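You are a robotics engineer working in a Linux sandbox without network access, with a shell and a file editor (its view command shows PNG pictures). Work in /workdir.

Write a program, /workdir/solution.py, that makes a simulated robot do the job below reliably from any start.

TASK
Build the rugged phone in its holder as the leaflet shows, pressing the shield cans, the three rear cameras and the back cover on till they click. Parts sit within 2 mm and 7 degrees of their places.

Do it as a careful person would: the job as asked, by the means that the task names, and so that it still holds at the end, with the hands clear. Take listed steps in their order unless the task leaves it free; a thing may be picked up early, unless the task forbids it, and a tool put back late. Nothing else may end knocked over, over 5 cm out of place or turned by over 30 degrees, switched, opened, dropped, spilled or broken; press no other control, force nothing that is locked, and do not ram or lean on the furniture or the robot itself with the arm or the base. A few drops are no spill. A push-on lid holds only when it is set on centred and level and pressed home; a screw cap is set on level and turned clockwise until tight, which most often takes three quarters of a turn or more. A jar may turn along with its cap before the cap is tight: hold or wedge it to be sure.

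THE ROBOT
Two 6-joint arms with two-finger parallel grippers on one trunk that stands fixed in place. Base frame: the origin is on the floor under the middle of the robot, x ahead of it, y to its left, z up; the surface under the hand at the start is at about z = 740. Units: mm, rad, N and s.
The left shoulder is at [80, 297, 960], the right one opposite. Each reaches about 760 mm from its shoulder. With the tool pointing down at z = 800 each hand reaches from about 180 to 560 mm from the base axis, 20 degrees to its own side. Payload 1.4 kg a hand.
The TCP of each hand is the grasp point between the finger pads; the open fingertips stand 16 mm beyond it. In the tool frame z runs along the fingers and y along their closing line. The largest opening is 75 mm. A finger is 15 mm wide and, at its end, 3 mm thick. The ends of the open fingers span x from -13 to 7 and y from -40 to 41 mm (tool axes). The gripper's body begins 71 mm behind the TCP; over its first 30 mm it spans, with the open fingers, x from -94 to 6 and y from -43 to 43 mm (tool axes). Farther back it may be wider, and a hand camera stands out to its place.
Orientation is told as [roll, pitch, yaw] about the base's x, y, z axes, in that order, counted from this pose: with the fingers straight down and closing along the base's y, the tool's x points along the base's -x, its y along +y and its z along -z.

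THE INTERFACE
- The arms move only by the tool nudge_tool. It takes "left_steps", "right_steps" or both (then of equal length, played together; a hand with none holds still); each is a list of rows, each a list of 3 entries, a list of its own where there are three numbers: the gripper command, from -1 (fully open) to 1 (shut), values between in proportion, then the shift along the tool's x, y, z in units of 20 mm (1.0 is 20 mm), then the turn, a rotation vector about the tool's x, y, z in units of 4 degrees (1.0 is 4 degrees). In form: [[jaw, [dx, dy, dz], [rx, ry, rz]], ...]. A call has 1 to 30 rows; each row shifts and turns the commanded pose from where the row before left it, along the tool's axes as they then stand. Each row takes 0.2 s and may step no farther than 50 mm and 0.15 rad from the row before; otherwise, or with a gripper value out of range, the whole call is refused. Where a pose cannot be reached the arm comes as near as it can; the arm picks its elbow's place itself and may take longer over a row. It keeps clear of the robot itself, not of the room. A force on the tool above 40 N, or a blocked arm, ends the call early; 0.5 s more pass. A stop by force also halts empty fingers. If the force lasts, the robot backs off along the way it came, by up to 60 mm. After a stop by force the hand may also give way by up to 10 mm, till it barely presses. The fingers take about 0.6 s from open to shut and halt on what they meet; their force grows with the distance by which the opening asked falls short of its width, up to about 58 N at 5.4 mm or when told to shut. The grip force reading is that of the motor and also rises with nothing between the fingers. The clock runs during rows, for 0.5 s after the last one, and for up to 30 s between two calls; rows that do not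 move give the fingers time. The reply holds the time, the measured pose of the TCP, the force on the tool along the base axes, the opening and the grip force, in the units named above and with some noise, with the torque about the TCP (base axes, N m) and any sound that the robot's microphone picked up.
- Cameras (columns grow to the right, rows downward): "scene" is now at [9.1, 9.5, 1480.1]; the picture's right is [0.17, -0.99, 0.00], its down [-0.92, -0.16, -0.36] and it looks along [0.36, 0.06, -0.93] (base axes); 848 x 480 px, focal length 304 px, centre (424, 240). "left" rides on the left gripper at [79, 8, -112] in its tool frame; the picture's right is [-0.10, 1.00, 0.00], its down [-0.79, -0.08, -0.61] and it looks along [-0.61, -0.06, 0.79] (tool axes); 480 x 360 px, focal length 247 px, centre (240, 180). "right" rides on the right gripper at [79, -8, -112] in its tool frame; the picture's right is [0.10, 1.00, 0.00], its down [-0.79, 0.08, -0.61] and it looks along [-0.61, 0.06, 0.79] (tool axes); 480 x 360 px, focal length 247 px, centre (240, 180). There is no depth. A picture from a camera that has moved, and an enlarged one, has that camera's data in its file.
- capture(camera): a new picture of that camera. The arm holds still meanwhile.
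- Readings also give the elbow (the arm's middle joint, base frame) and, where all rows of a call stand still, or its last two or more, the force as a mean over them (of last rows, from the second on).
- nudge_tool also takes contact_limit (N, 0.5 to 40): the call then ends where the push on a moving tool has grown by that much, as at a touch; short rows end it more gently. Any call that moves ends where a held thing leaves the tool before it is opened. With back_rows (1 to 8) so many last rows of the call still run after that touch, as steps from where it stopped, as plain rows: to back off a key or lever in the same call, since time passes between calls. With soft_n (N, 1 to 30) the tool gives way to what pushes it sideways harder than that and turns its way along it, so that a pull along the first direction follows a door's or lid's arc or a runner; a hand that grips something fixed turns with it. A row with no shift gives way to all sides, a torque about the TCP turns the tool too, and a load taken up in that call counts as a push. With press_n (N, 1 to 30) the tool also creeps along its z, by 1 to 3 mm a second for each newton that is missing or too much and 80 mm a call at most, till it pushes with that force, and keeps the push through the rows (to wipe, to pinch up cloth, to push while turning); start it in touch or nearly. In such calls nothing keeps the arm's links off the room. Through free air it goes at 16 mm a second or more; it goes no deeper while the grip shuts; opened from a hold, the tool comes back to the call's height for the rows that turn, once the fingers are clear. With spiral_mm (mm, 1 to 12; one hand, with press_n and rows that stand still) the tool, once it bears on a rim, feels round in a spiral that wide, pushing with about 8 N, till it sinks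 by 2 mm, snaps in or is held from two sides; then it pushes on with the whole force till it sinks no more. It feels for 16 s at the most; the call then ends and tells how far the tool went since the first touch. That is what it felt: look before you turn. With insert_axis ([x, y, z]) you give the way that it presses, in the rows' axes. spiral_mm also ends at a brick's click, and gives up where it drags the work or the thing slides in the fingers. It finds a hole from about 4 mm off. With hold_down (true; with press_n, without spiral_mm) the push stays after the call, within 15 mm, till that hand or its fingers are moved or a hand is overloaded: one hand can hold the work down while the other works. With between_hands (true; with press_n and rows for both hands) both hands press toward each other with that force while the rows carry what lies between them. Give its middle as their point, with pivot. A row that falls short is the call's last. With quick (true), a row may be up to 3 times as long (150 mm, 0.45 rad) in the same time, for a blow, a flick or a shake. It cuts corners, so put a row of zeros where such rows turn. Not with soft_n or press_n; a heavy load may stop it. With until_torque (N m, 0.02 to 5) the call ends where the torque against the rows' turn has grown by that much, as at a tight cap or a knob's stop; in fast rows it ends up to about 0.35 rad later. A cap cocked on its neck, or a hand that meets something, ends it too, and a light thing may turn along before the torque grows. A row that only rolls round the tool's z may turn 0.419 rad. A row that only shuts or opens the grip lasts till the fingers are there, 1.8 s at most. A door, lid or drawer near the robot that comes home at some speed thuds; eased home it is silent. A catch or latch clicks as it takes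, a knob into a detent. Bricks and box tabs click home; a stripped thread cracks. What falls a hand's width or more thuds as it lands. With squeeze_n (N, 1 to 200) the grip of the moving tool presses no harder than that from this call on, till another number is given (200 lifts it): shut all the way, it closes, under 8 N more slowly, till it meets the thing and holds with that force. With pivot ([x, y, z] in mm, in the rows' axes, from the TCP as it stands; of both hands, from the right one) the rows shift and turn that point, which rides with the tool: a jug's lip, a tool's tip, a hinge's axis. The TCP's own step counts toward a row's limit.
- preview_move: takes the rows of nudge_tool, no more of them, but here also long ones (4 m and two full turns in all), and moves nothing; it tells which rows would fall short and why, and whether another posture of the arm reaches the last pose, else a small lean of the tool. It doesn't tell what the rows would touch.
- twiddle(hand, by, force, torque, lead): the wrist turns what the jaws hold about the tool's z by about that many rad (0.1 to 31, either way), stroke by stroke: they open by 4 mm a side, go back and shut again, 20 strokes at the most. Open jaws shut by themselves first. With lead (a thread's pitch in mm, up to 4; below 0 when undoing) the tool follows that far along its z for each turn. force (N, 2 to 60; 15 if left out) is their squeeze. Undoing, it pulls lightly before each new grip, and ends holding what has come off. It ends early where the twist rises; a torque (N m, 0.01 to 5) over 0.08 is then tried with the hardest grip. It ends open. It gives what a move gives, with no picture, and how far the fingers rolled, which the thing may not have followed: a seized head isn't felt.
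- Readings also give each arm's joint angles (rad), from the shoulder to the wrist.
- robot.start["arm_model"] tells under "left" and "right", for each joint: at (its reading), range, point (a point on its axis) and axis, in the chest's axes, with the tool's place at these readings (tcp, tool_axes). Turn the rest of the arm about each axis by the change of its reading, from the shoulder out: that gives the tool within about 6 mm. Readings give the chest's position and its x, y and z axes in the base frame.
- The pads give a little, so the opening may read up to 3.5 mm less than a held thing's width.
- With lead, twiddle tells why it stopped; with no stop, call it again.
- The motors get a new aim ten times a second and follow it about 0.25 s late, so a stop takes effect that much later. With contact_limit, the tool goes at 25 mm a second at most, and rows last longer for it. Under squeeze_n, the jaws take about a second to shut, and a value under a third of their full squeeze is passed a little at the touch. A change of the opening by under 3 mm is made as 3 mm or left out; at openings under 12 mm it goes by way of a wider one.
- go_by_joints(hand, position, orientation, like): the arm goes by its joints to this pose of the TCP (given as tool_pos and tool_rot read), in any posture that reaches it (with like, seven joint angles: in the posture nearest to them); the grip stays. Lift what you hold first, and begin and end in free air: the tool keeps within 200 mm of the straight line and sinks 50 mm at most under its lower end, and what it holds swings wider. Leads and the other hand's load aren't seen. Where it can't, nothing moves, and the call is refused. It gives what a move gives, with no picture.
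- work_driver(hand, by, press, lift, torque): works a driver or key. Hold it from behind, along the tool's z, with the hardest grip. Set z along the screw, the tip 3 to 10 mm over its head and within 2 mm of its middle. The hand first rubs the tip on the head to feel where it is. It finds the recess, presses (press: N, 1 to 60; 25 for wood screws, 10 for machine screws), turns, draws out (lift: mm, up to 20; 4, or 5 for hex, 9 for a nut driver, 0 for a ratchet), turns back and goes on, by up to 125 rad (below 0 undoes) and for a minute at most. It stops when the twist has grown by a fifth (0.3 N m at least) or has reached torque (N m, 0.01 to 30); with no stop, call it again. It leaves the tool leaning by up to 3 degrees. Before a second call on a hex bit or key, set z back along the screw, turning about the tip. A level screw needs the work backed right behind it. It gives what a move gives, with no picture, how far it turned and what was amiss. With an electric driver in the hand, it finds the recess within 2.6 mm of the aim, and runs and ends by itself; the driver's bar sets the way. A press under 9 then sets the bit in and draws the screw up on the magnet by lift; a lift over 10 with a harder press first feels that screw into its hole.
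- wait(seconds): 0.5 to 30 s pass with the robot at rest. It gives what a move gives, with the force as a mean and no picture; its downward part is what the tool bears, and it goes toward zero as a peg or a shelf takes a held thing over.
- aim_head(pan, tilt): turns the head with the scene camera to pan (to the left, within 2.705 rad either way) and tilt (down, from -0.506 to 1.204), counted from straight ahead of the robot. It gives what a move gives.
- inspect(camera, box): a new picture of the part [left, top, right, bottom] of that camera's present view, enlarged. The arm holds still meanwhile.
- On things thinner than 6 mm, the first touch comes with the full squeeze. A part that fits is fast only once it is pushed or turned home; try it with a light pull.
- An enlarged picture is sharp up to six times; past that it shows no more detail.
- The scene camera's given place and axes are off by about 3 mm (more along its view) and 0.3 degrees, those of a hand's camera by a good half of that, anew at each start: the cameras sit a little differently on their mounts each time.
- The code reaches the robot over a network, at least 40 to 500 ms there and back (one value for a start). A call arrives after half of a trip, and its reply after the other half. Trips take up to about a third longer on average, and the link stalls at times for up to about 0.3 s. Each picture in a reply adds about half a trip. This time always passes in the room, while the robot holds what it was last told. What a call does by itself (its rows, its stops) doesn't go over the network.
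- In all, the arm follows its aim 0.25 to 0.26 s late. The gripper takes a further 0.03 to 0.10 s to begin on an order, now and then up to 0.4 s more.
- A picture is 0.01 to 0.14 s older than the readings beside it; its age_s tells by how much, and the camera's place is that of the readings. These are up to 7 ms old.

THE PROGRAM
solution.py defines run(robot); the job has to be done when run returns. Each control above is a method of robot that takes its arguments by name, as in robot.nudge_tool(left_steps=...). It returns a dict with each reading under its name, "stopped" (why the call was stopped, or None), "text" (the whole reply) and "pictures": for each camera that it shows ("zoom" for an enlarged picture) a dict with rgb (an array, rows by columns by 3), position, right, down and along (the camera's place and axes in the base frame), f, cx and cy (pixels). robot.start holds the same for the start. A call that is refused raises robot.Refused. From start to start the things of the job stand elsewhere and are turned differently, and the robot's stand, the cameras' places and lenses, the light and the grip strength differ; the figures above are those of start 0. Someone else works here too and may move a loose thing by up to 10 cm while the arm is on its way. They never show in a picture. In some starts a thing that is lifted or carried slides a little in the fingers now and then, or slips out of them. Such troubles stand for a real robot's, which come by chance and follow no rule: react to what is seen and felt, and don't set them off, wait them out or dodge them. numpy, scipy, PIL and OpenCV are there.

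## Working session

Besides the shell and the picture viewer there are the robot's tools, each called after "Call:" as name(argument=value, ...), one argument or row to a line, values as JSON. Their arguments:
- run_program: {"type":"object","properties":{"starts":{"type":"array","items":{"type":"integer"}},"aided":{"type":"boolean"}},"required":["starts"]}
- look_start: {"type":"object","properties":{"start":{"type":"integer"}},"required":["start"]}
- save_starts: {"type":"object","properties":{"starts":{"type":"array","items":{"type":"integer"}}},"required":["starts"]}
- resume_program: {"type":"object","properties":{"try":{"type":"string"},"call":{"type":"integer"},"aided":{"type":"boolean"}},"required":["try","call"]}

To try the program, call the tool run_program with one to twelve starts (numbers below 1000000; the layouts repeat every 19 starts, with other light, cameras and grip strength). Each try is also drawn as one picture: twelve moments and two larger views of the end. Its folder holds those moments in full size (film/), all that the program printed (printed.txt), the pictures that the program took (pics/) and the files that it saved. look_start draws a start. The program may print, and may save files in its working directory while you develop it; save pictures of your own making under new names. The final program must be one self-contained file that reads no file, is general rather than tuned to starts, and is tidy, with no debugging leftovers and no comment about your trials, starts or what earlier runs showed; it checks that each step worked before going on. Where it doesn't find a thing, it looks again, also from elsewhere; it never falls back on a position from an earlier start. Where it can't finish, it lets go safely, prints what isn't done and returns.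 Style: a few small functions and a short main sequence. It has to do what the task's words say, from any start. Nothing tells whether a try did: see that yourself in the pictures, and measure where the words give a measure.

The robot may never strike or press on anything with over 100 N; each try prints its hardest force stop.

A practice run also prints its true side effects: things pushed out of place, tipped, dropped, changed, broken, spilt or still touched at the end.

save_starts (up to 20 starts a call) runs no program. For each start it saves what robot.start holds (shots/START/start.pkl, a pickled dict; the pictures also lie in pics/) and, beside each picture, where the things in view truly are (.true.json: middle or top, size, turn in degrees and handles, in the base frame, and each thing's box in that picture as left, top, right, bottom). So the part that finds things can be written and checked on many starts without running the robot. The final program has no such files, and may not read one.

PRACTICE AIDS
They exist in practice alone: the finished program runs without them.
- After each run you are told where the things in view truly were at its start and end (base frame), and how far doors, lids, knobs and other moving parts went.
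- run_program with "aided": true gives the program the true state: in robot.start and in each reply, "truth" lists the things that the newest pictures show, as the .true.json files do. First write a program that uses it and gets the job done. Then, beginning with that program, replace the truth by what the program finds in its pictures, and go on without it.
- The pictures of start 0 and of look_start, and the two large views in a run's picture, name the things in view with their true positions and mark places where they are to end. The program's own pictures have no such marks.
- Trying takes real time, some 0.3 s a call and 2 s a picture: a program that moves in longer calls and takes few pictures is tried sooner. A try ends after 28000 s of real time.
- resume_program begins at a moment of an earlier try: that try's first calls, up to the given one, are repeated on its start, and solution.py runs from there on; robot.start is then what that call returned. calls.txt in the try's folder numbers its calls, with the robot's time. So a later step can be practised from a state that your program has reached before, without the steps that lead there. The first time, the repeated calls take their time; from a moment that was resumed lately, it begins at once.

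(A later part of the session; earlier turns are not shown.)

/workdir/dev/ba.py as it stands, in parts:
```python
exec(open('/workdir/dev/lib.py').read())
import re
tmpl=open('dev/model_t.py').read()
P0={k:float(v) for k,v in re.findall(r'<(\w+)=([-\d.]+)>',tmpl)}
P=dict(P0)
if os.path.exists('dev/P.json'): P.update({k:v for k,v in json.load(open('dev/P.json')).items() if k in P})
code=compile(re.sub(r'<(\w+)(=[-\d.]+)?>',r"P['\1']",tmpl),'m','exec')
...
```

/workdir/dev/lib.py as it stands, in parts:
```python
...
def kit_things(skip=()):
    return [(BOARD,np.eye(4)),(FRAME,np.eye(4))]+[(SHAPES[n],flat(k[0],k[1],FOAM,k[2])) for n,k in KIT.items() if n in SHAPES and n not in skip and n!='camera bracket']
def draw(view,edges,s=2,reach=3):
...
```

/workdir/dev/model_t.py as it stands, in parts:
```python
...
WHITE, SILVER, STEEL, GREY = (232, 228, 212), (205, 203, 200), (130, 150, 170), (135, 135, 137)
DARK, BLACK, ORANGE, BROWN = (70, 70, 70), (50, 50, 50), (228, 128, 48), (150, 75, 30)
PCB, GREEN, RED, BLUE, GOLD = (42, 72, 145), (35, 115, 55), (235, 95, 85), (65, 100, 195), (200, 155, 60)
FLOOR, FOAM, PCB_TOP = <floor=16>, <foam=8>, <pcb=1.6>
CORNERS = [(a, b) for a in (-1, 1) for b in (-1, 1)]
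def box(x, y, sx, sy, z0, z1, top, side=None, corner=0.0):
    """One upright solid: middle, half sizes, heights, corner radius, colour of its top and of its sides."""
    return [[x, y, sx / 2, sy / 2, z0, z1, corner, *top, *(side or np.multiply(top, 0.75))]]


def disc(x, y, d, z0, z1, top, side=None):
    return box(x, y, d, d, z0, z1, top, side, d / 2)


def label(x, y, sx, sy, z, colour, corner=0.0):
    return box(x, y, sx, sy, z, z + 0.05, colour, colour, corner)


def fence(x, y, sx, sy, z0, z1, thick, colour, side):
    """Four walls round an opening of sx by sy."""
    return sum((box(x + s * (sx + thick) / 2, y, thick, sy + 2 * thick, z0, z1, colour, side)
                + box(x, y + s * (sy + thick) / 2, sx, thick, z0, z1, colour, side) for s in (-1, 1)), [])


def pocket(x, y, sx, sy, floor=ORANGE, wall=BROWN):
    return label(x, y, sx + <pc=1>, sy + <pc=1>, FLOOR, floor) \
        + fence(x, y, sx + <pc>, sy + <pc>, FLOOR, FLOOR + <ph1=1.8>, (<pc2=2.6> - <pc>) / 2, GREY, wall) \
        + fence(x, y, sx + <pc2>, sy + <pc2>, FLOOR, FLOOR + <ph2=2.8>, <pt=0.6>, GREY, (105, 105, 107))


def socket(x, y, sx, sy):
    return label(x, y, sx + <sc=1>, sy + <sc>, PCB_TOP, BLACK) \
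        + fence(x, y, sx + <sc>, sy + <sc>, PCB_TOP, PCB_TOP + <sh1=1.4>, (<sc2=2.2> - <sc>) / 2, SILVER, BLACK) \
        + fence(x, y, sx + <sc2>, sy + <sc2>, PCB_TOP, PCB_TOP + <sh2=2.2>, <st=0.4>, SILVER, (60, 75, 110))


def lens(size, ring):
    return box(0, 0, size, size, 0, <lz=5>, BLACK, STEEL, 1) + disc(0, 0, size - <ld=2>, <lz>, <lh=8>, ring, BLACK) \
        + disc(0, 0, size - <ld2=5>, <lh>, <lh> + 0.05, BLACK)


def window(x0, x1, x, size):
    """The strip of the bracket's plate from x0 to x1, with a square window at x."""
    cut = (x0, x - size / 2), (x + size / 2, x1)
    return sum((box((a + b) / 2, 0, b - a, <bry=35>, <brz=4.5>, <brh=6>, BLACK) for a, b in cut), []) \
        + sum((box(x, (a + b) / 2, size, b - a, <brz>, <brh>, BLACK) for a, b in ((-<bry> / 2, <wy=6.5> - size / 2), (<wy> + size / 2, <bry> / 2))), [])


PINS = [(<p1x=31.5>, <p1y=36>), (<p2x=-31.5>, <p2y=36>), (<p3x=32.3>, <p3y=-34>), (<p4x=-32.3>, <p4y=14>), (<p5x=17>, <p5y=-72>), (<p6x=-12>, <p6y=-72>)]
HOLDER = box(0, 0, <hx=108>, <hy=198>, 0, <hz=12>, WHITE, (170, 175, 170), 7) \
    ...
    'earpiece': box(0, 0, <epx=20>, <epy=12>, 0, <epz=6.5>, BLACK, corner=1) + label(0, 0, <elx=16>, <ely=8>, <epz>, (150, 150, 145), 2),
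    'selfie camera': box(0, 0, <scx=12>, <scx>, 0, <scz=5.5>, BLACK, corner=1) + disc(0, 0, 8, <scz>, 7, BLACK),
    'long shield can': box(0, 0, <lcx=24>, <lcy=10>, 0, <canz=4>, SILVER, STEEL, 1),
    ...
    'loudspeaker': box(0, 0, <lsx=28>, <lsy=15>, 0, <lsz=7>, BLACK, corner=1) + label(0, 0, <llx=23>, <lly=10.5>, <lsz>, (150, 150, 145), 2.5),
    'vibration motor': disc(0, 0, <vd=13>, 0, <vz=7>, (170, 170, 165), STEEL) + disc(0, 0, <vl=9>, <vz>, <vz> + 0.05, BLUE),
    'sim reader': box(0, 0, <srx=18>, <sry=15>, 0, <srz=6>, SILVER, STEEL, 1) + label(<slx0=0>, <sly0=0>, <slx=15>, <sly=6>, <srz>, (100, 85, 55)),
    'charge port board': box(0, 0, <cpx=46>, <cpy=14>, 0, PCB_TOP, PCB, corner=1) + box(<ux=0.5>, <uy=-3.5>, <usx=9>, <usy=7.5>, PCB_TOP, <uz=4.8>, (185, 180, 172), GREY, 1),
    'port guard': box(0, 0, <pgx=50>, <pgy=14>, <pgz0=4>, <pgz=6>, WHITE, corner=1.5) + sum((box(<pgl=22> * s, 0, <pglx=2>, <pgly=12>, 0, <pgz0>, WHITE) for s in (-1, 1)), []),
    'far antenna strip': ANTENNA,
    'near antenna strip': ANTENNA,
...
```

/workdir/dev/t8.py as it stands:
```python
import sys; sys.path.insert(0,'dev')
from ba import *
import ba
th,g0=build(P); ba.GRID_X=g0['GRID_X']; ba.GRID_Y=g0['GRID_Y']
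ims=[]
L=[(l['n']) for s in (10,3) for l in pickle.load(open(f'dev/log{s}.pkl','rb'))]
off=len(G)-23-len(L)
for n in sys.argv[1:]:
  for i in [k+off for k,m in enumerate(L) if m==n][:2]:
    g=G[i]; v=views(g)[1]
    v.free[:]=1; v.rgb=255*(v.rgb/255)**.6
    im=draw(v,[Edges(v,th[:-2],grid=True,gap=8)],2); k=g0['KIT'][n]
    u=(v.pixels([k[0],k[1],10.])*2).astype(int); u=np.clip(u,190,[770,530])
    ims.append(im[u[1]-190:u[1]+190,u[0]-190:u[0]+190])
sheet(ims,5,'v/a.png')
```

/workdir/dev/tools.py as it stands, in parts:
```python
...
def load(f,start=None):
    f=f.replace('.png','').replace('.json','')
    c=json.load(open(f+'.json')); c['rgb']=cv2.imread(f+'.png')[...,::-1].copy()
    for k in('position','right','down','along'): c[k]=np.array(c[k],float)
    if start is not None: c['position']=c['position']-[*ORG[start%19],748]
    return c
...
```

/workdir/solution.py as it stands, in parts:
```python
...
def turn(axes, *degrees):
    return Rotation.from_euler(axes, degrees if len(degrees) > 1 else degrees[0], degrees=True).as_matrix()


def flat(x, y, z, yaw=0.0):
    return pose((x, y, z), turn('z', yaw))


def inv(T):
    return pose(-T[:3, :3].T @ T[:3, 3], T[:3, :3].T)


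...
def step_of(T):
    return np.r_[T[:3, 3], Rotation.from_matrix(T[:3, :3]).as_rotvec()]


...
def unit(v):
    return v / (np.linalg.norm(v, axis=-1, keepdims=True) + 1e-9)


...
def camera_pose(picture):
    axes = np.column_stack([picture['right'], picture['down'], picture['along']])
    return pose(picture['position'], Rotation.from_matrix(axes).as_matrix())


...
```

View /workdir/v/a.png

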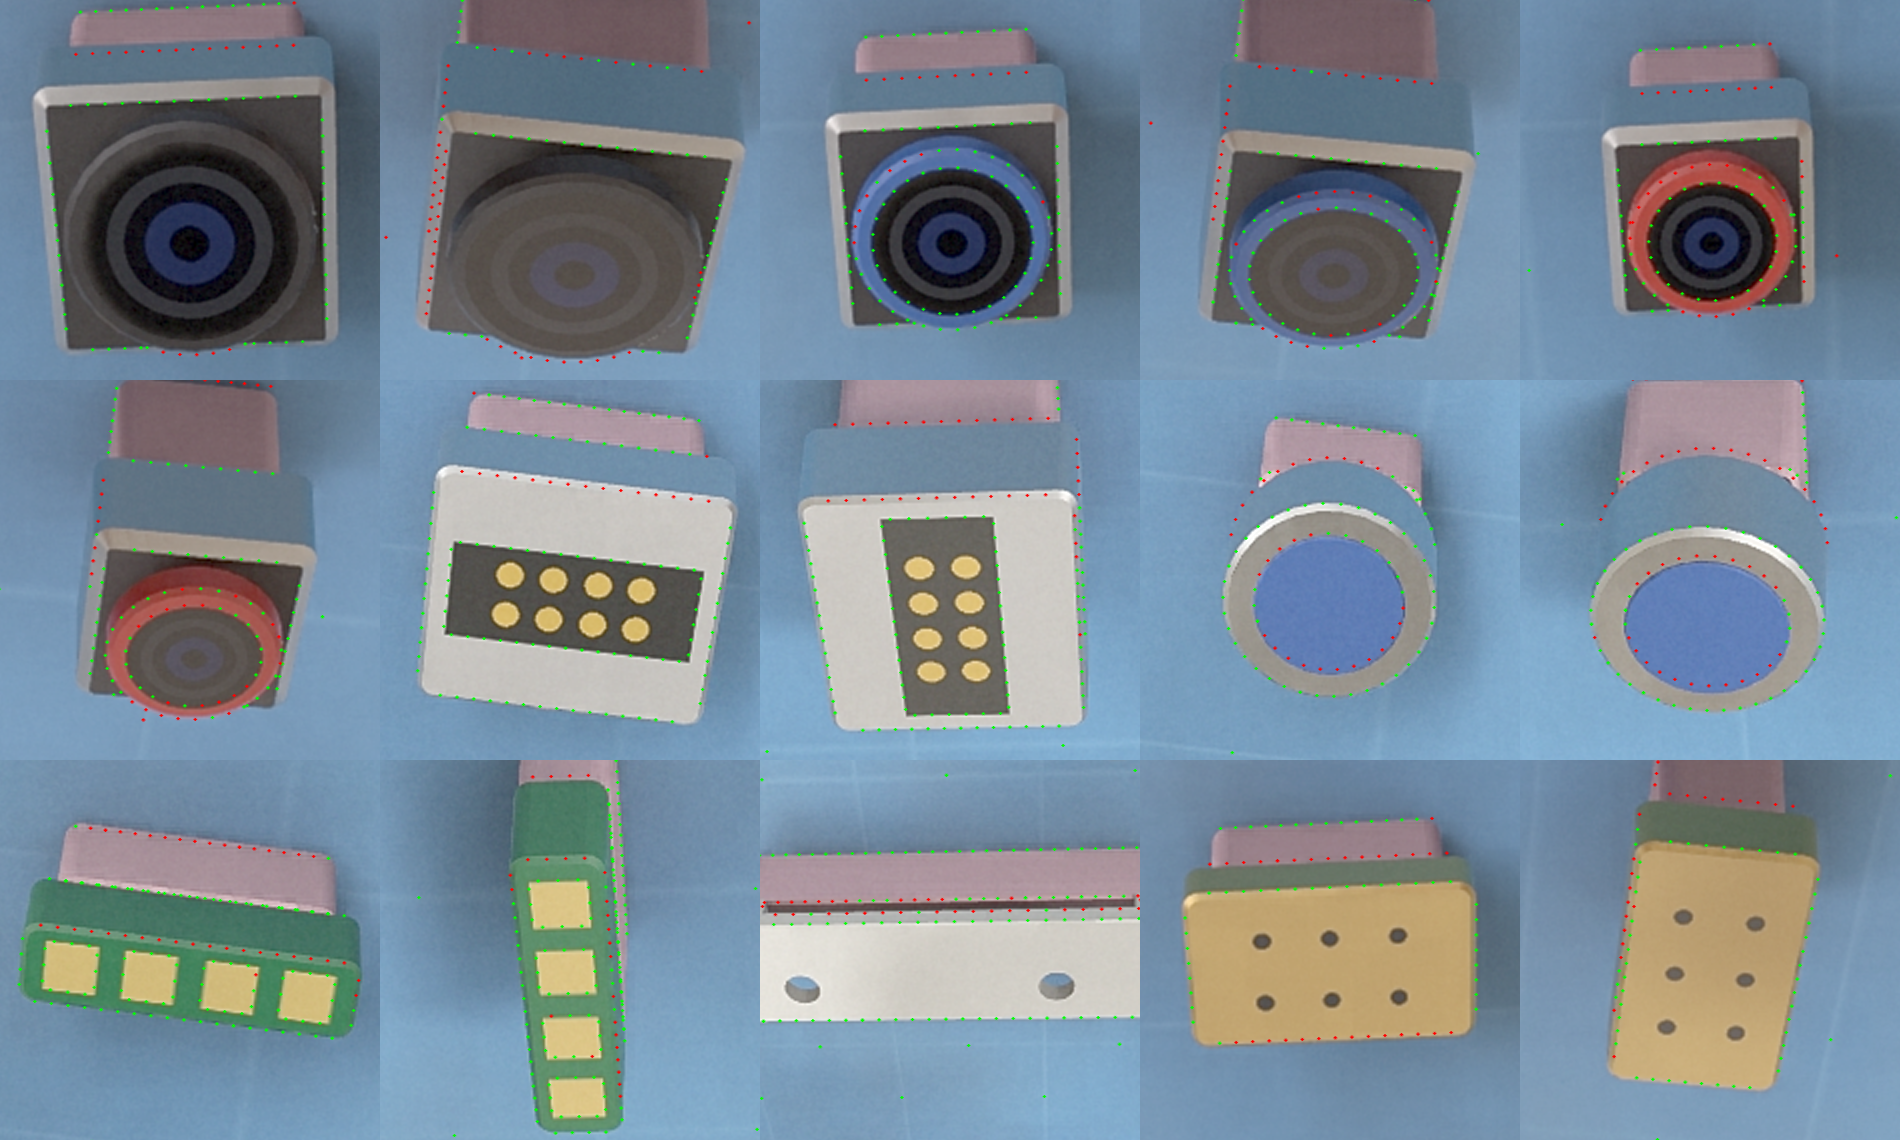

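```bash
cd /workdir; export OMP_NUM_THREADS=1; python3 - <<'E'
s=open('dev/model_t.py').read()
a=s.index('def pocket'); b=s.index('def window')
s=s[:a]+'''def pocket(x, y, sx, sy, floor=ORANGE, wall=BROWN):
    return label(x, y, sx + <pc=0.6>, sy + <pc>, FLOOR, floor) \\
        + fence(x, y, sx + <pc>, sy + <pc>, FLOOR, FLOOR + <ph1=1.5>, (<pc2=2.7> - <pc>) / 2, GREY, wall) \\
        + fence(x, y, sx + <pc2>, sy + <pc2>, FLOOR, FLOOR + <ph2=2.5>, <pt=0.45>, GREY, GREY)


def socket(x, y, sx, sy):
    return label(x, y, sx + <sc=0.6>, sy + <sc>, PCB_TOP, BLACK) \\
        + fence(x, y, sx + <sc>, sy + <sc>, PCB_TOP, PCB_TOP + <sh1=1.4>, (<sc2=2.4> - <sc>) / 2, SILVER, BLACK) \\
        + fence(x, y, sx + <sc2>, sy + <sc2>, PCB_TOP + <sh2=2.5> - 1.3, PCB_TOP + <sh2>, <st=0.4> - 0.05, SILVER, SILVER) \\
        + fence(x, y, sx + <sc2> + 2 * <st> - 0.1, sy + <sc2> + 2 * <st> - 0.1, PCB_TOP, PCB_TOP + <sh2>, 0.05, SILVER, PCB)


def lens(size, ring):
    return box(0, 0, size - <lb=0.2>, size - <lb>, 0, <lz0=6.3>, SILVER, STEEL, 1) + label(0, 0, size - <ll=1.4>, size - <ll>, <lz=6.6>, BLACK) \\
        + disc(0, 0, size - <ld0=2>, <lz>, <lh=8.5>, ring) + disc(0, 0, size - <ld3=4.5>, <lh>, <lh> + 0.05, BLACK) \\
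        + disc(0, 0, size * <ld4=0.31>, <lh>, <lh> + 0.1, NAVY)


def can(size, columns, colour, side):
    return box(0, 0, size - <cb=0.2>, 10 - <cb>, 0, <canz=3.8>, colour, side, 1) + sum(
        (disc(<cdx=4> * (k - (columns - 1) / 2), <cdy=1.8> * s, <cdd=1.1>, <canz>, <cdz=4>, DARK, DARK) for k in range(columns) for s in (-1, 1)), [])


'''+s[b:]
import re
s=re.sub(r"'long shield can': box.*","'long shield can': can(24, 5, SILVER, STEEL),",s)
s=re.sub(r"'short shield can': box.*","'short shield can': can(17, 3, (205, 170, 85), (115, 115, 70)),",s)
s=s.replace('<c1=17>','17').replace('<c2=14>','14').replace('<c3=12>','12')
s=s.replace("FLOOR, FOAM, PCB_TOP","NAVY = (40, 50, 110)\nFLOOR, FOAM, PCB_TOP")
s=s.replace("disc(0, 0, 8, <scz>, 7, BLACK),","disc(0, 0, 8, <scz>, <sct=7>, BLACK) + disc(0, 0, <scd=2.8>, <sct>, <sct> + 0.05, NAVY),")
s=s.replace("disc(0, 0, <vl=9>, <vz>, <vz> + 0.05, BLUE)","disc(0, 0, <vl=9>, <vz>, <vz2=6.6>, BLUE, BLUE)")
s=s.replace("label(<slx0=0>, <sly0=0>, <slx=15>, <sly=6>, <srz>,","label(0, 0, <slx=15>, <sly=6>, <srz2=6.1>,")
s=s.replace("for s in (-1, 1)), []),\n    'far","for s in (-1, 1)), [])\n    + sum((disc(x, <pghy=2>, <pghd=3.6>, <pgz>, <pgz> + 0.05, GREY) for x in (<pghx=17>, <pghx2=-12>)), []),\n    'far")
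open('dev/model_t.py','w').write(s)
import json; P=json.load(open('dev/P.json'))
for k in ('sc','sh1','sc2','st'): P.pop(k)
json.dump(P,open('dev/P.json','w'))
E
python3 dev/ba.py 3 5 | tail -4 | tr ' ' '\n' | grep -E '^(pc|ph|pt|sc|sh|st|l[bzldh]|c[bad]|pg|vz|vl|vd|sr|sl)' | tr '\n' ' '; python3 dev/t8.py 'large camera' 'small camera' 'long shield can' 'selfie camera' 'charge port board' 'charging coil' 'battery' 'headphone socket'
```

```text
pcb=1.40 pc=0.42 ph1=1.47 pc2=3.09 ph2=2.73 pt=0.07 sc=0.84 sh1=1.31 sc2=3.32 sh2=2.45 st=0.03 lb=0.15 lz0=5.60 ll=1.45 lz=6.50 ld0=2.31 lh=8.38 ld3=4.56 ld4=0.29 cb=0.19 canz=3.68 cdx=4.01 cdy=2.00 cdd=0.94 cdz=4.03 scx=11.77 scz=5.29 sct=6.91 scd=2.61 llx=22.55 lly=10.58 vd=12.92 vz=6.01 vl=9.12 vz2=6.59 srx=17.25 sry=14.63 srz=5.81 slx=14.76 sly=6.05 srz2=5.91 pgx=50.05 pgy=14.10 pgz0=3.87 pgz=5.42 pgl=21.72 pglx=1.52? pgly=11.76? pghy=2.12 pghd=3.93 pghx=17.10 pghx2=-11.91 cby=53.92 cbx=68.48? cbw=23.93? cbz=16.05? 
```

View /workdir/v/a.png

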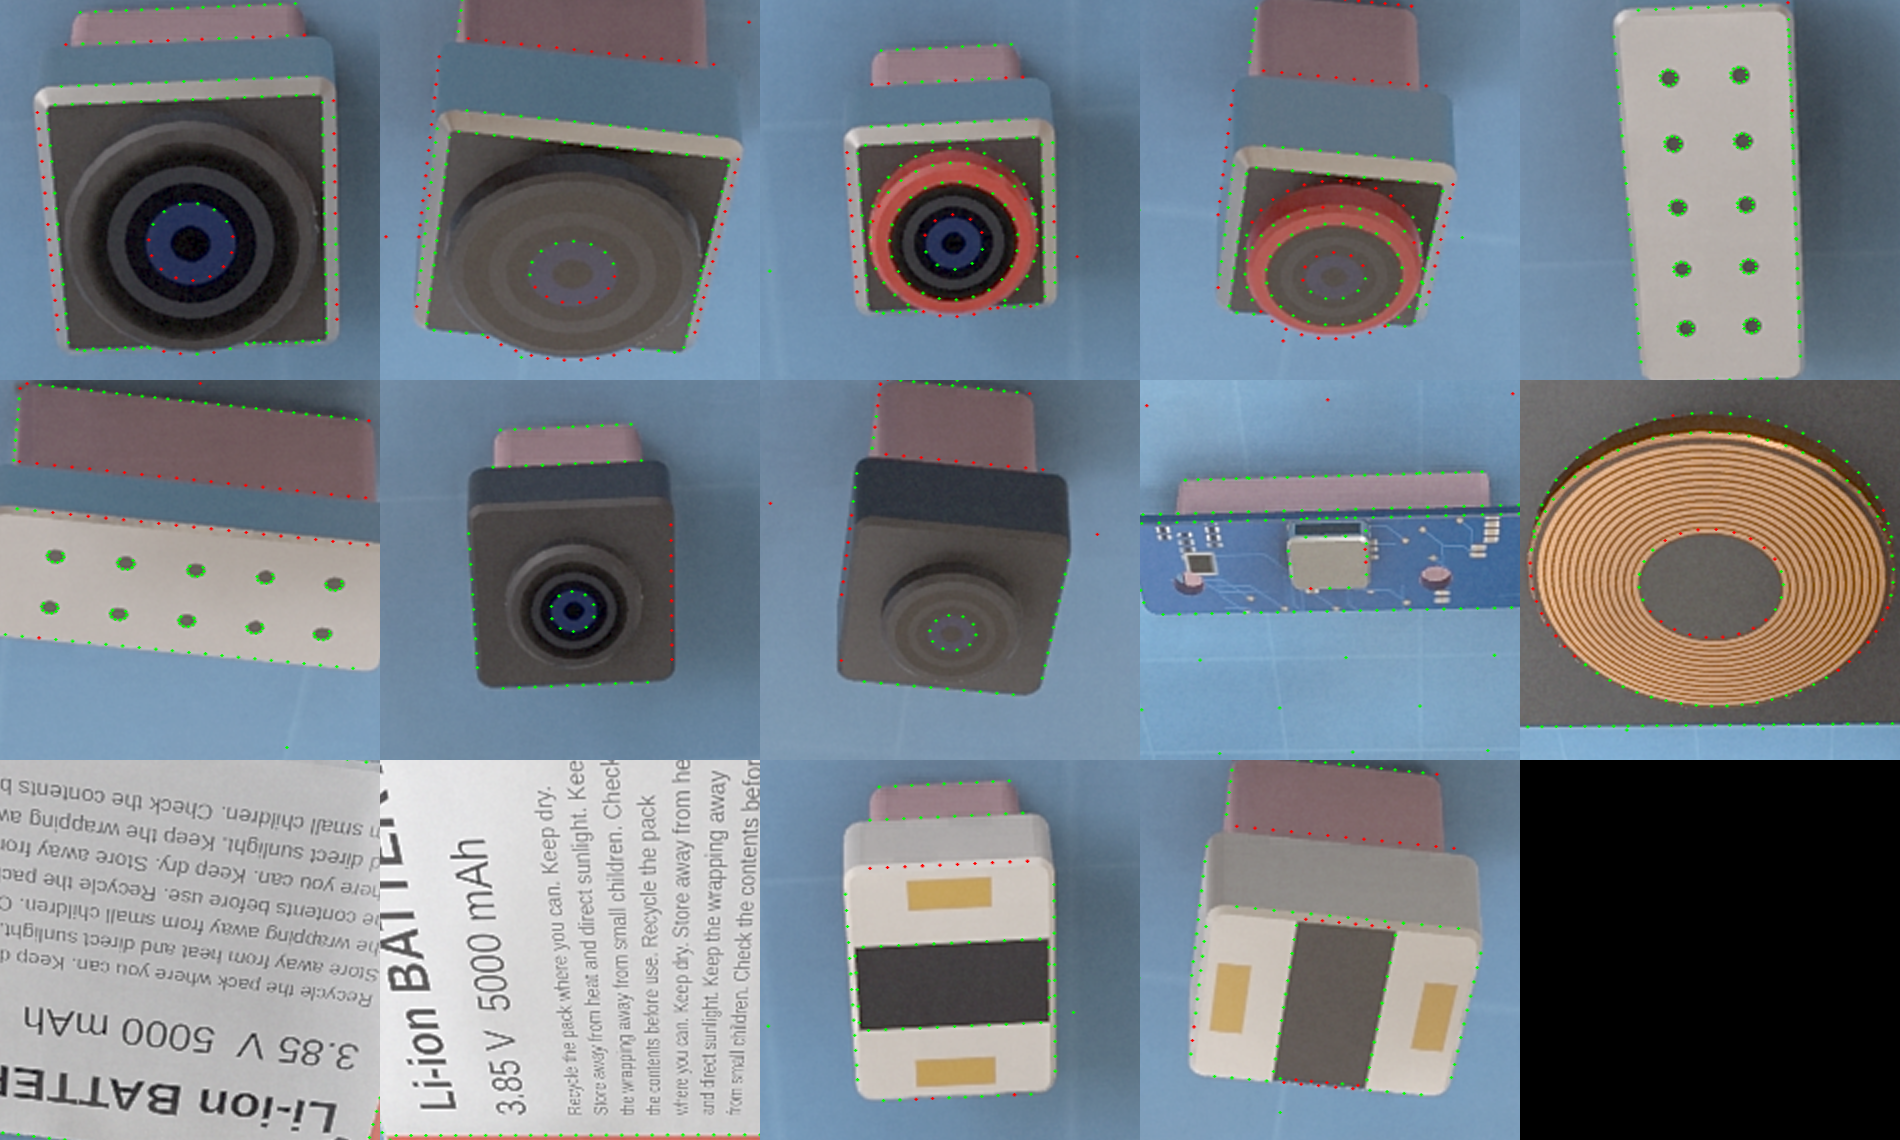

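```bash
cd /workdir; cat > src/b_model.py <<'E'

# ---------------------------------------------------------------- shapes
# Lengths are in mm. The "mat frame" has its origin on the mat under the phone's middle, x across the phone and
# y toward its camera end. A shape is a list of upright solids, turned as the part lies in the phone.

MAT, TABLE, PINK, NAVY = (85, 145, 200), (165, 160, 150), (230, 175, 185), (40, 50, 110)
WHITE, SILVER, STEEL, GREY = (232, 228, 212), (205, 203, 200), (120, 145, 170), (135, 135, 137)
DARK, BLACK, ORANGE, BROWN = (70, 70, 70), (50, 50, 50), (228, 128, 48), (150, 75, 30)
PCB, GREEN, RED, BLUE, GOLD = (42, 72, 145), (35, 115, 55), (235, 95, 85), (65, 100, 195), (205, 165, 75)
FOAM, FLOOR, PCB_TOP, WALL, PIN_TOP = 7.85, 15.4, 1.45, 2.5, 26.5
SIDES = (-1, 1)


def box(x, y, sx, sy, z0, z1, top, side=None, corner=0.0):
    """One solid: middle, half sizes, heights, corner radius, colour of its top and of its sides."""
    return [[x, y, sx / 2, sy / 2, z0, z1, corner, *top, *(side or np.multiply(top, 0.75))]]


def disc(x, y, d, z0, z1, top, side=None):
    return box(x, y, d, d, z0, z1, top, side, d / 2)


def label(x, y, sx, sy, z, colour, corner=0.0):
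    return box(x, y, sx, sy, z - 0.3, z + 0.05, colour, colour, corner)


def dot(x, y, d, z, colour):
    return label(x, y, d, d, z, colour, d / 2)


def join(shapes):
    return sum(shapes, [])


def fence(x, y, sx, sy, z0, z1, thick, colour, side):
    """Four walls round an opening of sx by sy."""
    return join(box(x + s * (sx + thick) / 2, y, thick, sy + 2 * thick, z0, z1, colour, side)
                + box(x, y + s * (sy + thick) / 2, sx, thick, z0, z1, colour, side) for s in SIDES)


def pocket(x, y, sx, sy, floor=ORANGE, wall=BROWN):
    return label(x, y, sx + 0.5, sy + 0.5, FLOOR, floor) + fence(x, y, sx + 0.5, sy + 0.5, FLOOR, FLOOR + 1.5, 1.1, GREY, wall) \
        + fence(x, y, sx + 2.7, sy + 2.7, FLOOR, FLOOR + WALL, 0.4, GREY, GREY)


def socket(x, y, sx, sy):
    top = PCB_TOP + WALL
    return label(x, y, sx + 0.8, sy + 0.8, PCB_TOP, BLACK) + fence(x, y, sx + 0.8, sy + 0.8, PCB_TOP, top - 1.15, 0.9, SILVER, BLACK) \
        + fence(x, y, sx + 2.6, sy + 2.6, top - 1.2, top, 0.35, SILVER, SILVER) + fence(x, y, sx + 3.3, sy + 3.3, PCB_TOP, top, 0.03, SILVER, PCB)


def lens(size, ring):
    return box(0, 0, size - 0.15, size - 0.15, 0, 5.7, SILVER, STEEL, 1) + label(0, 0, size - 1.45, size - 1.45, 6.45, BLACK) \
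        + disc(0, 0, size - 2.3, 6.5, 8.35, ring) + dot(0, 0, size - 4.55, 8.35, BLACK) + dot(0, 0, size * 0.29, 8.4, NAVY)


def can(size, columns, colour, side):
    return box(0, 0, size - 0.2, 9.8, 0, 3.7, colour, side, 1) \
        + join(dot(4 * k - 2 * columns + 2, 2 * s, 0.95, 3.95, DARK) for k in range(columns) for s in SIDES)


def window(x0, x1, x, size):
    """The strip of the bracket's plate from x0 to x1, with a square window at x."""
    return join(box((a + b) / 2, 0, b - a, 35, 4.3, 5.5, BLACK) for a, b in ((x0, x - size / 2), (x + size / 2, x1))) \
        + join(box(x, (a + b) / 2, size, b - a, 4.3, 5.5, BLACK) for a, b in ((-17.5, 6.5 - size / 2), (6.5 + size / 2, 17.5)))


MAT_SHAPE = box(-62.2, 0, 328.6, 698.8, -8, 0, MAT, (150, 130, 90), 5)
GRID_X, GRID_Y = np.arange(-197, 84, 20.0), np.arange(-330, 331, 20.0)
HOLDER = box(0, 0, 108, 198, 0, 11.55, WHITE, (170, 175, 170), 7) + join(
    box(45.25 * a, 78.4 * b, 6.1, 30, 11.55, 14.8, WHITE) + box(26.8 * a, 90.3 * b, 30.9, 6.1, 11.55, 14.8, WHITE) for a in SIDES for b in SIDES)
FRAME = box(0, 0, 81.8, 171.9, 11.55, FLOOR, GREY, BLACK, 10) + join(
    box(38.1 * s, 0, 1.5, 151.5, FLOOR, FLOOR + WALL, GREY, DARK) + box(0, 83.1 * s, 61.5, 1.5, FLOOR, FLOOR + WALL, GREY, DARK) for s in SIDES) \
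    + pocket(26, 74, 12, 12) + pocket(0, 74, 20, 12) + pocket(-26, 74, 15, 12) + pocket(26.25, -56.5, 17.5, 15) + pocket(-21, -56.5, 28, 15) \
    + pocket(32.6, 14, 5, 20) + pocket(-32.6, -34, 5, 20) + pocket(0, -10, 54, 70, DARK, BLACK) + dot(5, -56.5, 13.5, FLOOR + 1.45, ORANGE) \
    + join(disc(x, y, 2.9, FLOOR, 25.4, GOLD, (150, 105, 30)) for x, y in ((30, 36.5), (-32.5, 36.5), (32.5, -34), (-32.5, 14), (17, -72), (-12, -72)))
ANTENNA = box(0, 0, 4.95, 20, 0, 6.15, GREEN, corner=1) + join(label(0, 4.72 * k, 3.1, 3.1, 6.2, (240, 210, 110)) for k in (-1.5, -0.5, 0.5, 1.5))
SHAPES = {
    'main board': box(0, 0, 71.9, 35, 0, PCB_TOP, PCB, corner=2) + socket(22.5, 6.5, 12, 12) + socket(1, 6.5, 14, 14)
    + socket(-23, 6.5, 17, 17) + socket(14, -10.5, 17, 10) + socket(-16, -10.5, 24, 10),
    'headphone socket': box(0, 0, 14.95, 11.9, 0, 6.3, WHITE, corner=1) + label(0, 0, 5.4, 11.3, 6.35, BLACK),
    'earpiece': box(0, 0, 19.75, 11.75, 0, 6.35, BLACK, corner=1) + label(0, 0, 16.1, 8.55, 6.4, (150, 150, 145), 2),
    'selfie camera': box(0, 0, 11.8, 11.8, 0, 5.3, BLACK, corner=1) + disc(0, 0, 8, 5.3, 6.9, BLACK) + dot(0, 0, 2.6, 6.9, NAVY),
    'long shield can': can(24, 5, SILVER, STEEL),
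    'short shield can': can(17, 3, GOLD, (115, 115, 70)),
    'large camera': lens(17, BLACK),
    'medium camera': lens(14, BLUE),
    'small camera': lens(12, (200, 55, 45)),
    'camera bracket': window(-36, -10, -23, 18) + window(-10, 12, 1, 15) + window(12, 36, 22.5, 13),
    'loudspeaker': box(0, 0, 27.75, 14.7, 0, 6.8, BLACK, corner=1) + label(0, 0, 22.55, 10.6, 6.85, (150, 150, 145), 2.5),
    'vibration motor': disc(0, 0, 12.9, 0, 6, (170, 170, 165), STEEL) + dot(0, 0, 9.1, 6.55, BLUE),
    'sim reader': box(0, 0, 17.25, 14.65, 0, 5.8, SILVER, STEEL, 1) + label(0, 0, 14.75, 6.05, 5.9, (85, 80, 65)),
    'charge port board': box(0, 0, 46, 14, 0, PCB_TOP, PCB, corner=1) + box(0.1, -3.3, 8.6, 7.6, PCB_TOP, 4.35, (185, 180, 172), GREY, 1),
    'port guard': box(0, 0, 50, 14.1, 3.9, 5.45, WHITE, corner=1.5) + join(box(21.7 * s, 0, 1.5, 11.7, 0, 3.9, WHITE) for s in SIDES)
    + dot(17, 2.1, 3.9, 5.45, GREY) + dot(-12, 2.1, 3.9, 5.45, GREY),
    'far antenna strip': ANTENNA,
    'near antenna strip': ANTENNA,
    'battery': box(0, 0, 53.9, 70.1, 0, 7, (215, 212, 212), (160, 170, 185), 2) + label(0, 30.45, 52.3, 7.65, 7, RED)
    + box(0, 36.6, 12, 3.8, 0.8, 4.3, (205, 125, 50)),
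    'charging coil': box(0, 0, 72, 56, 0, 1.4, DARK, corner=2.5) + disc(0, 0, 41.6, 1.4, 4.4, (190, 120, 70), (110, 60, 30)) + dot(0, 0, 16.6, 4.4, DARK),
    'back cover': box(0, 0, 82, 172, 0, 14.5, (225, 115, 60), (160, 70, 30), 9) + box(0, 54.2, 68.4, 24, 14.5, 15.6, BLACK, corner=4)
    + box(0, -3, 25.5, 70, 14.5, 23.5, BLACK, corner=4),
}
# The kit's foam blocks: middle, size, and the turn in degrees of the part that belongs on each.
KIT = {
    'main board': (3, 160, 49.8, 21.8, 0), 'headphone socket': (43, 322, 12, 9, 0), 'earpiece': (43, 225, 9, 17, 90),
    'selfie camera': (43, 275, 9, 9, 0), 'long shield can': (-27, 225, 21, 7, 0), 'short shield can': (-27, 275, 7, 14, 90),
    'large camera': (-97, 225, 14, 14, 0), 'medium camera': (-97, 275, 11, 11, 0), 'small camera': (-97, 322, 9, 9, 0),
    'camera bracket': (-132, 160, 69.9, 30, 0), 'loudspeaker': (43, -255, 25, 12, 0), 'vibration motor': (43, -315, 10, 10, 0),
    'sim reader': (-22, -255, 12, 14.5, 90), 'charge port board': (-127, -255, 35.9, 9.9, 0), 'port guard': (-127, -315, 45.9, 10.8, 0),
    'far antenna strip': (-12, -315, 4.9, 17, 0), 'near antenna strip': (-57, -315, 4.9, 17, 0),
    'battery': (13, -170, 39.9, 54, 0), 'charging coil': (-122, -170, 53.9, 40, 0),
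}
BOARD = MAT_SHAPE + HOLDER + join(box(x, y, sx, sy, 0, FOAM, PINK, (185, 140, 160)) for x, y, sx, sy, _ in KIT.values())
E
cat > src/e_arm.py <<'E'

# ---------------------------------------------------------------- arms
# A hand's pose has its origin between the ends of the fingers, y along the closing line and z up the fingers.

UPRIGHT = np.diag([-1.0, 1.0, -1.0])
TIPS = pose((2, 0, 16), UPRIGHT)
JOINTS = [0, 1, 3, 4, 5, 6]
FRICTION = np.array([0.005, 0.011, 0.007, 0.007, 0.008, 0.003])
SLACK = 0.0025


class Arm:
    """One arm: its readings, what has been learnt about their errors, and moves that allow for its friction."""

    def __init__(self, robot, side):
        model, chest = robot.start['arm_model'][side], np.array(robot.start['chest position'])
        self.robot, self.side, self.jaw = robot, side, 75.0
        self.at, self.range = np.array(model['at'])[JOINTS], np.array(model['range'])[JOINTS].T
        self.points, self.axes = np.array(model['point'])[JOINTS] + chest, unit(np.array(model['axis'])[JOINTS])
        self.home = pose(model['tcp'] + chest, Rotation.from_matrix(np.transpose(model['tool_axes'])).as_matrix()) @ TIPS
        # Unknown: six joint offsets, the sag of three joints under load, and the mat's place and turn.
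        self.errors, self.cov = np.zeros(13), np.diag(np.r_[[0.04] * 6, [0.015] * 3, 8, 8, 6, 0.01] ** 2)
        self.q, self.turret, self.lag, self.way = self.at, self.at[0], np.zeros(6), np.zeros(6)
        self.note(robot.start)
        self.aim, self.camera = self.reading, inv(self.reading) @ camera_pose(robot.start['pictures'][side])
        self.mount = self.camera

    def forward(self, q):
        """The hand's poses and Jacobians in the base frame, for rows of joint angles."""
        q = np.atleast_2d(q)
        T, axes, points = np.tile(np.eye(4), (len(q), 1, 1)), [], []
        for j in range(6):
            axes.append(T[:, :3, :3] @ self.axes[j])
            points.append(T[:, :3, :3] @ self.points[j] + T[:, :3, 3])
            T[:, :3, :3] = T[:, :3, :3] @ Rotation.from_rotvec(np.outer(q[:, j] - self.at[j], self.axes[j])).as_matrix()
            T[:, :3, 3] = points[-1] - T[:, :3, :3] @ self.points[j]
        T = T @ self.home
        return T, np.stack([np.hstack([np.cross(a, T[:, :3, 3] - p), a]) for a, p in zip(axes, points)], -1)

    def inverse(self, T, q=None, rounds=25):
        """Joint angles for the hand's poses in the base frame, and by how many mm each falls short."""
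        T, scale = np.reshape(T, (-1, 4, 4)), np.array([1, 1, 1, 200, 200, 200])
        if q is None:
            bearing = np.arctan2(*(T[:, :2, 3] - self.points[0, :2]).T[::-1])
            roll = (np.arctan2(-T[:, 0, 1], T[:, 1, 1]) - bearing + np.pi) % (2 * np.pi) - np.pi
            q = np.c_[-bearing, np.tile([0.8, 1.3, 1.0, 1.57], (len(T), 1)), roll]
        for _ in range(rounds):
            now, J = self.forward(q)
            gap = scale * np.c_[T[:, :3, 3] - now[:, :3, 3], Rotation.from_matrix(T[:, :3, :3] @ now[:, :3, :3].mT).as_rotvec()]
            J = J * scale[:, None]
            step = np.linalg.solve(J.mT @ J + 4 * np.eye(6), J.mT @ gap[..., None])[..., 0]
            q = np.clip(q + step / np.maximum(1, np.abs(step).max(1, keepdims=True) / 0.3), *self.range)
        return q, np.linalg.norm(gap, axis=1)

    def note(self, reply):
        """Takes in the readings of a reply."""
        self.reply, self.width, self.force = reply, reply[self.side + '_width'], np.array(reply[self.side + '_force'])
        tool = pose(reply[self.side + '_tool_pos'], Rotation.from_euler('xyz', reply[self.side + '_tool_rot']).as_matrix() @ UPRIGHT)
        self.q = np.array(reply[self.side + '_joint angles'])[JOINTS]
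        self.read(tool @ TIPS)

    def read(self, T):
        before, self.reading, self.q = self.q, T, self.inverse(T, self.q, 2)[0][0]
        self.turret = np.clip(self.turret, self.q[0] - SLACK, self.q[0] + SLACK)

    def offsets(self, q, errors):
        return errors[:6] + np.r_[0, errors[6:9], 0, 0] * self.forward(q)[1][0, 2] / 300

    def mat(self, errors=None):
        return flat(*(self.errors if errors is None else errors)[9:12], np.degrees((self.errors if errors is None else errors)[12]))

    def pose(self, errors=None):
        """Where the hand truly is, in the mat frame."""
        errors = self.errors if errors is None else errors
        return inv(self.mat(errors)) @ self.forward(np.r_[self.turret, self.q[1:]] + self.offsets(self.q, errors))[0][0]

    def angles(self, target):
        """What the joints read with the hand at a pose in the mat frame."""
        q = self.inverse(self.mat() @ target)[0][0]
        return q - self.offsets(q - self.errors[:6], self.errors)

    def send(self, aims, **options):
        """Moves through the given commanded poses, one row each."""
        rows = []
        for aim in aims:
            step = step_of(TIPS @ inv(self.aim) @ aim @ inv(TIPS))
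            rows.append([float(np.clip(1 - self.jaw / 37.5, -1, 1)), list(step[:3] / 20), list(np.degrees(step[3:]) / 4)])
            self.aim = aim
        self.note(self.robot.nudge_tool(**{self.side + '_steps': rows}, **options))
        return self.reply['stopped']
E
python3 - <<'E'
import re
s=open('/workdir/dev/lib.py').read()
s=s.replace("flat(k[0],k[1],FOAM,k[2])","flat(k[0],k[1],FOAM,k[4])")
open('/workdir/dev/lib.py','w').write(s)
E
cat > dev/e8.py <<'E'
import pickle
def run(robot):
    L=Arm(robot,'left'); R=Arm(robot,'right')
    t={x['name']:x for x in robot.start['truth']}
    O=np.array(t['earpiece']['centre'])-[43,225,0]; O[2]=748
    A=L if O[1]>50 else R
    log=[]; rng=np.random.default_rng(1)
    def go(qs,**k): A.send(A.forward(np.array(qs))[0],**k)
    for yaw,tilt,x in ((0,5,20),(-80 if A is L else 80,20,60)):
        T=pose(O+[x,0,60],turn('yz',-tilt,yaw)); q0=A.inverse(T)[0][0]
        q1=A.q.copy(); go([q1+(q0-q1)*s for s in np.linspace(0,1,22)[1:]]+[q0]); qc=q0.copy()
        c=np.zeros(6); way=np.zeros(6)
        for mode in ('all','three','pattern'):
          for k in range(7):
            d=rng.uniform(-2,2,3); Tt=pose(d)@T; qt=A.inverse(Tt,q0)[0][0]
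            for it in range(6):
                e=Tt[:3,3]-A.reading[:3,3]; J=A.forward(A.q)[1][0]
                if mode=='pattern':
                    Jb=np.vstack([J[:3],np.eye(6)[[0,2,5]]]); b=np.linalg.solve(Jb,[0,0,25,.02,-.04,.015])
                    way=-np.sign(b); qc=qt+c+FRICTION*way
                    go([qt+b+c,qt+b+c]+[qc+b*s for s in (.6,.3,.12,.04,0,0)])
                    c+=.5*(qt-A.q)
                else:
                    dq=qt-A.q if mode=='all' else np.r_[np.linalg.solve(J[:3,:3],e),0,0,0]
                    mv=np.abs(dq)*np.linalg.norm(J[:3],axis=0)>.25
                    want=A.q+dq*mv
                    way=np.where(mv,np.sign(dq),way)
                    qc=want+c+FRICTION*way*np.where(mv,1,.3)
                    go([qc,qc])
                    c+=.5*(want-A.q)*mv
                log.append(dict(mode=mode,yaw=yaw,it=it,e=A.reading[:3,3]-Tt[:3,3],q=A.q,qc=qc,way=way))
            # short descent and lift
            T0=A.reading; qa=A.q.copy(); dq=A.inverse(pose((0,0,-4))@T0,qa)[0][0]-qa
            way=np.where(np.abs(dq)>.002,np.sign(dq),way); qc=qa+dq+c+FRICTION*way*np.where(np.abs(dq)>.002,1,.3)
            go([qc,qc]); log.append(dict(mode=mode,yaw=yaw,it='down',e=A.reading[:3,3]-T0[:3,3]+[0,0,4],q=A.q,qc=qc,way=way))
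            T0=A.reading; qa=A.q.copy(); dq=A.inverse(pose((0,0,5))@T0,qa)[0][0]-qa
            way=np.where(np.abs(dq)>.002,np.sign(dq),way); qc=qa+dq+c+FRICTION*way*np.where(np.abs(dq)>.002,1,.3)
            go([qc,qc]); log.append(dict(mode=mode,yaw=yaw,it='up',e=A.reading[:3,3]-T0[:3,3]-[0,0,5],q=A.q,qc=qc,way=way))
    pickle.dump(log,open('log.pkl','wb'))
E
cat src/[a-e]_*.py dev/e8.py > solution.py; python3 - <<'E'
exec(open('/workdir/dev/lib.py').read())
class Rb: start=pickle.load(open('shots/3/start.pkl','rb'))
for s in ('left','right'):
    A=Arm(Rb,s); print(A.q,A.reading,A.inverse(A.reading),A.camera)
E
```

```text
[0.71 0.19 1.43 1.52 1.56 0.7 ] [[   1.      0.      0.    253.97]
 [  -0.      1.      0.01   92.12]
 [  -0.     -0.01    1.   1011.81]
 [   0.      0.      0.      1.  ]] (array([[0.71, 0.19, 1.43, 1.52, 1.56, 0.7 ]]), array([0.])) [[  0.1    0.79   0.61 -75.87]
 [  1.    -0.08  -0.06   7.87]
 [ -0.     0.61  -0.79 128.05]
 [  0.     0.     0.     1.  ]]
[0.53 0.24 1.58 1.31 1.56 0.52] [[   1.     -0.     -0.    304.03]
 [   0.      1.     -0.01 -130.35]
 [   0.      0.01    1.    957.6 ]
 [   0.      0.      0.      1.  ]] (array([[0.53, 0.24, 1.58, 1.31, 1.56, 0.52]]), array([0.])) [[ -0.1    0.79   0.61 -76.91]
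 [  1.     0.08   0.06  -7.46]
 [ -0.     0.61  -0.79 128.24]
 [  0.     0.     0.     1.  ]]
```

Call:
run_program(
  starts=[10,3],
  aided=true,
)

```text
start 10: the program ran to its end; ended at 525 s after 338 calls; force stops 0; side effects: none; picture: runs/014_start10/film.png
truly, at the start (base frame, mm): earpiece middle [453.0, 311.0, 759.0], turned 0.0 degrees; selfie camera middle [453.0, 361.0, 759.0], turned -90.0 degrees; headphone socket middle [453.0, 408.0, 759.0], turned -90.0 degrees; vibration motor middle [453.0, -229.0, 759.0], turned -90.0 degrees; sim reader middle [388.0, -169.0, 759.0], turned 0.0 degrees; antenna strip middle [398.0, -229.0, 759.0], turned -90.0 degrees; antenna strip middle [353.0, -229.0, 759.0], turned -90.0 degrees; main board middle [413.0, 246.0, 758.0], turned -90.0 degrees; camera bracket middle [209.0, 226.0, 751.0], turned -126.0 degrees; charge port board middle [283.0, -169.0, 758.0], turned -90.0 degrees; port guard middle [283.0, -229.0, 759.0], turned -90.0 degrees; flat battery middle [423.0, -82.0, 760.0], turned -90.0 degrees; charging coil middle [288.0, -84.0, 758.0], turned -90.0 degrees; long shield can middle [383.0, 311.0, 758.0], turned -90.0 degrees; short shield can middle [383.0, 361.0, 758.0], turned 0.0 degrees; large camera middle [313.0, 311.0, 760.0], turned -90.0 degrees
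truly, at the end (base frame, mm): earpiece middle [453.0, 311.0, 759.0], turned 0.0 degrees; selfie camera middle [453.0, 361.0, 759.0], turned -90.0 degrees; headphone socket middle [453.0, 408.0, 759.0], turned -90.0 degrees; vibration motor middle [453.0, -229.0, 759.0], turned -90.0 degrees; sim reader middle [388.0, -169.0, 759.0], turned 0.0 degrees; antenna strip middle [398.0, -229.0, 759.0], turned -90.0 degrees; antenna strip middle [353.0, -229.0, 759.0], turned -90.0 degrees; main board middle [413.0, 246.0, 758.0], turned -90.0 degrees; camera bracket middle [209.0, 226.0, 751.0], turned -126.0 degrees; charge port board middle [283.0, -169.0, 758.0], turned -90.0 degrees; port guard middle [283.0, -229.0, 759.0], turned -90.0 degrees; flat battery middle [423.0, -82.0, 760.0], turned -90.0 degrees; charging coil middle [288.0, -84.0, 758.0], turned -90.0 degrees; long shield can middle [383.0, 311.0, 758.0], turned -90.0 degrees; short shield can middle [383.0, 361.0, 758.0], turned 0.0 degrees; large camera middle [313.0, 311.0, 760.0], turned -90.0 degrees

start 3: the program ran to its end; ended at 579 s after 338 calls; force stops 0; side effects: none; picture: runs/014_start3/film.png
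truly, at the start (base frame, mm): earpiece middle [453.0, 211.0, 759.0], turned 0.0 degrees; selfie camera middle [453.0, 261.0, 759.0], turned -90.0 degrees; headphone socket middle [453.0, 308.0, 759.0], turned -90.0 degrees; loudspeaker middle [453.0, -269.0, 759.0], turned -90.0 degrees; vibration motor middle [453.0, -329.0, 759.0], turned -90.0 degrees; sim reader middle [388.0, -269.0, 759.0], turned 0.0 degrees; antenna strip middle [398.0, -329.0, 759.0], turned -90.0 degrees; antenna strip middle [353.0, -329.0, 759.0], turned -90.0 degrees; main board middle [413.0, 146.0, 758.0], turned -90.0 degrees; camera bracket middle [239.0, 233.0, 751.0], turned 78.0 degrees; charge port board middle [283.0, -269.0, 758.0], turned -90.0 degrees; port guard middle [283.0, -329.0, 759.0], turned -90.0 degrees; flat battery middle [423.0, -182.0, 760.0], turned -90.0 degrees; charging coil middle [288.0, -184.0, 758.0], turned -90.0 degrees; long shield can middle [383.0, 211.0, 758.0], turned -90.0 degrees; short shield can middle [383.0, 261.0, 758.0], turned 0.0 degrees
truly, at the end (base frame, mm): earpiece middle [453.0, 211.0, 759.0], turned 0.0 degrees; selfie camera middle [453.0, 261.0, 759.0], turned -90.0 degrees; headphone socket middle [453.0, 308.0, 759.0], turned -90.0 degrees; loudspeaker middle [453.0, -269.0, 759.0], turned -90.0 degrees; vibration motor middle [453.0, -329.0, 759.0], turned -90.0 degrees; sim reader middle [388.0, -269.0, 759.0], turned 0.0 degrees; antenna strip middle [398.0, -329.0, 759.0], turned -90.0 degrees; antenna strip middle [353.0, -329.0, 759.0], turned -90.0 degrees; main board middle [413.0, 146.0, 758.0], turned -90.0 degrees; camera bracket middle [239.0, 233.0, 751.0], turned 78.0 degrees; charge port board middle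 [283.0, -269.0, 758.0], turned -90.0 degrees; port guard middle [283.0, -329.0, 759.0], turned -90.0 degrees; flat battery middle [423.0, -182.0, 760.0], turned -90.0 degrees; charging coil middle [288.0, -184.0, 758.0], turned -90.0 degrees; long shield can middle [383.0, 211.0, 758.0], turned -90.0 degrees; short shield can middle [383.0, 261.0, 758.0], turned 0.0 degrees
```

```bash
cd /workdir; cat > dev/t9.py <<'E'
import pickle,numpy as np,sys,glob
np.set_printoptions(precision=2,suppress=True,linewidth=160)
for f in sorted(glob.glob('runs/*/log.pkl'))[-2:]:
    log=pickle.load(open(f,'rb')); print(f)
    for yaw in dict.fromkeys(l['yaw'] for l in log):
      for m in dict.fromkeys(l['mode'] for l in log):
        o=[]
        for it in dict.fromkeys(l['it'] for l in log):
            e=np.array([l['e'] for l in log if l['mode']==m and l['it']==it and l['yaw']==yaw])[1:]
            o.append(f"{it}:{np.sqrt((e[:,:2]**2).sum(1).mean()):.2f}/{np.sqrt((e[:,2]**2).mean()):.2f}")
        print(yaw,m.ljust(8),' '.join(o))
E
python3 dev/t9.py
```

```text
runs/014_start10/log.pkl
0 all      0:1.38/1.03 1:1.31/0.78 2:1.51/0.86 3:1.56/1.17 4:1.88/0.84 5:1.75/0.84 down:1.96/1.60 up:2.74/2.35
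0 three    0:0.89/0.79 1:1.09/1.02 2:1.08/0.71 3:1.12/0.64 4:1.31/0.60 5:1.00/0.69 down:2.22/1.08 up:2.21/2.20
0 pattern  0:0.83/0.88 1:0.59/0.43 2:0.74/0.70 3:0.64/1.28 4:0.96/0.50 5:0.68/0.55 down:0.52/0.62 up:3.42/3.01
-80 all      0:1.80/2.18 1:2.39/1.12 2:1.72/0.71 3:1.06/0.78 4:1.48/0.76 5:1.90/0.80 down:1.36/1.16 up:1.93/2.92
-80 three    0:0.92/1.39 1:0.84/0.84 2:0.96/0.57 3:1.25/0.70 4:1.11/0.74 5:1.10/0.53 down:2.27/2.19 up:2.86/3.00
-80 pattern  0:0.51/0.88 1:0.92/0.99 2:1.03/1.05 3:0.62/0.79 4:0.85/0.82 5:0.69/0.68 down:0.58/0.90 up:2.77/2.76
runs/014_start3/log.pkl
0 all      0:2.15/1.89 1:1.72/1.89 2:1.46/0.96 3:1.57/0.62 4:1.96/0.60 5:2.05/1.22 down:2.19/1.62 up:1.88/1.65
0 three    0:2.61/2.70 1:2.05/0.47 2:1.81/0.89 3:1.72/1.06 4:1.29/0.66 5:1.76/0.87 down:1.24/1.61 up:2.79/1.75
0 pattern  0:0.91/0.95 1:0.88/1.15 2:0.86/1.31 3:1.06/1.28 4:0.91/0.98 5:1.11/1.30 down:0.98/1.46 up:2.68/2.05
80 all      0:1.59/2.68 1:1.62/1.45 2:1.75/0.62 3:2.39/2.46 4:2.03/1.95 5:2.18/1.10 down:1.61/1.35 up:1.55/2.04
80 three    0:2.07/2.61 1:1.86/1.40 2:1.05/1.11 3:1.33/1.32 4:1.13/1.28 5:0.89/1.38 down:2.51/2.22 up:1.92/2.93
80 pattern  0:1.05/0.79 1:0.92/1.22 2:0.79/1.32 3:0.54/1.21 4:1.13/1.00 5:0.75/1.22 down:0.65/0.80 up:2.80/2.91
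```

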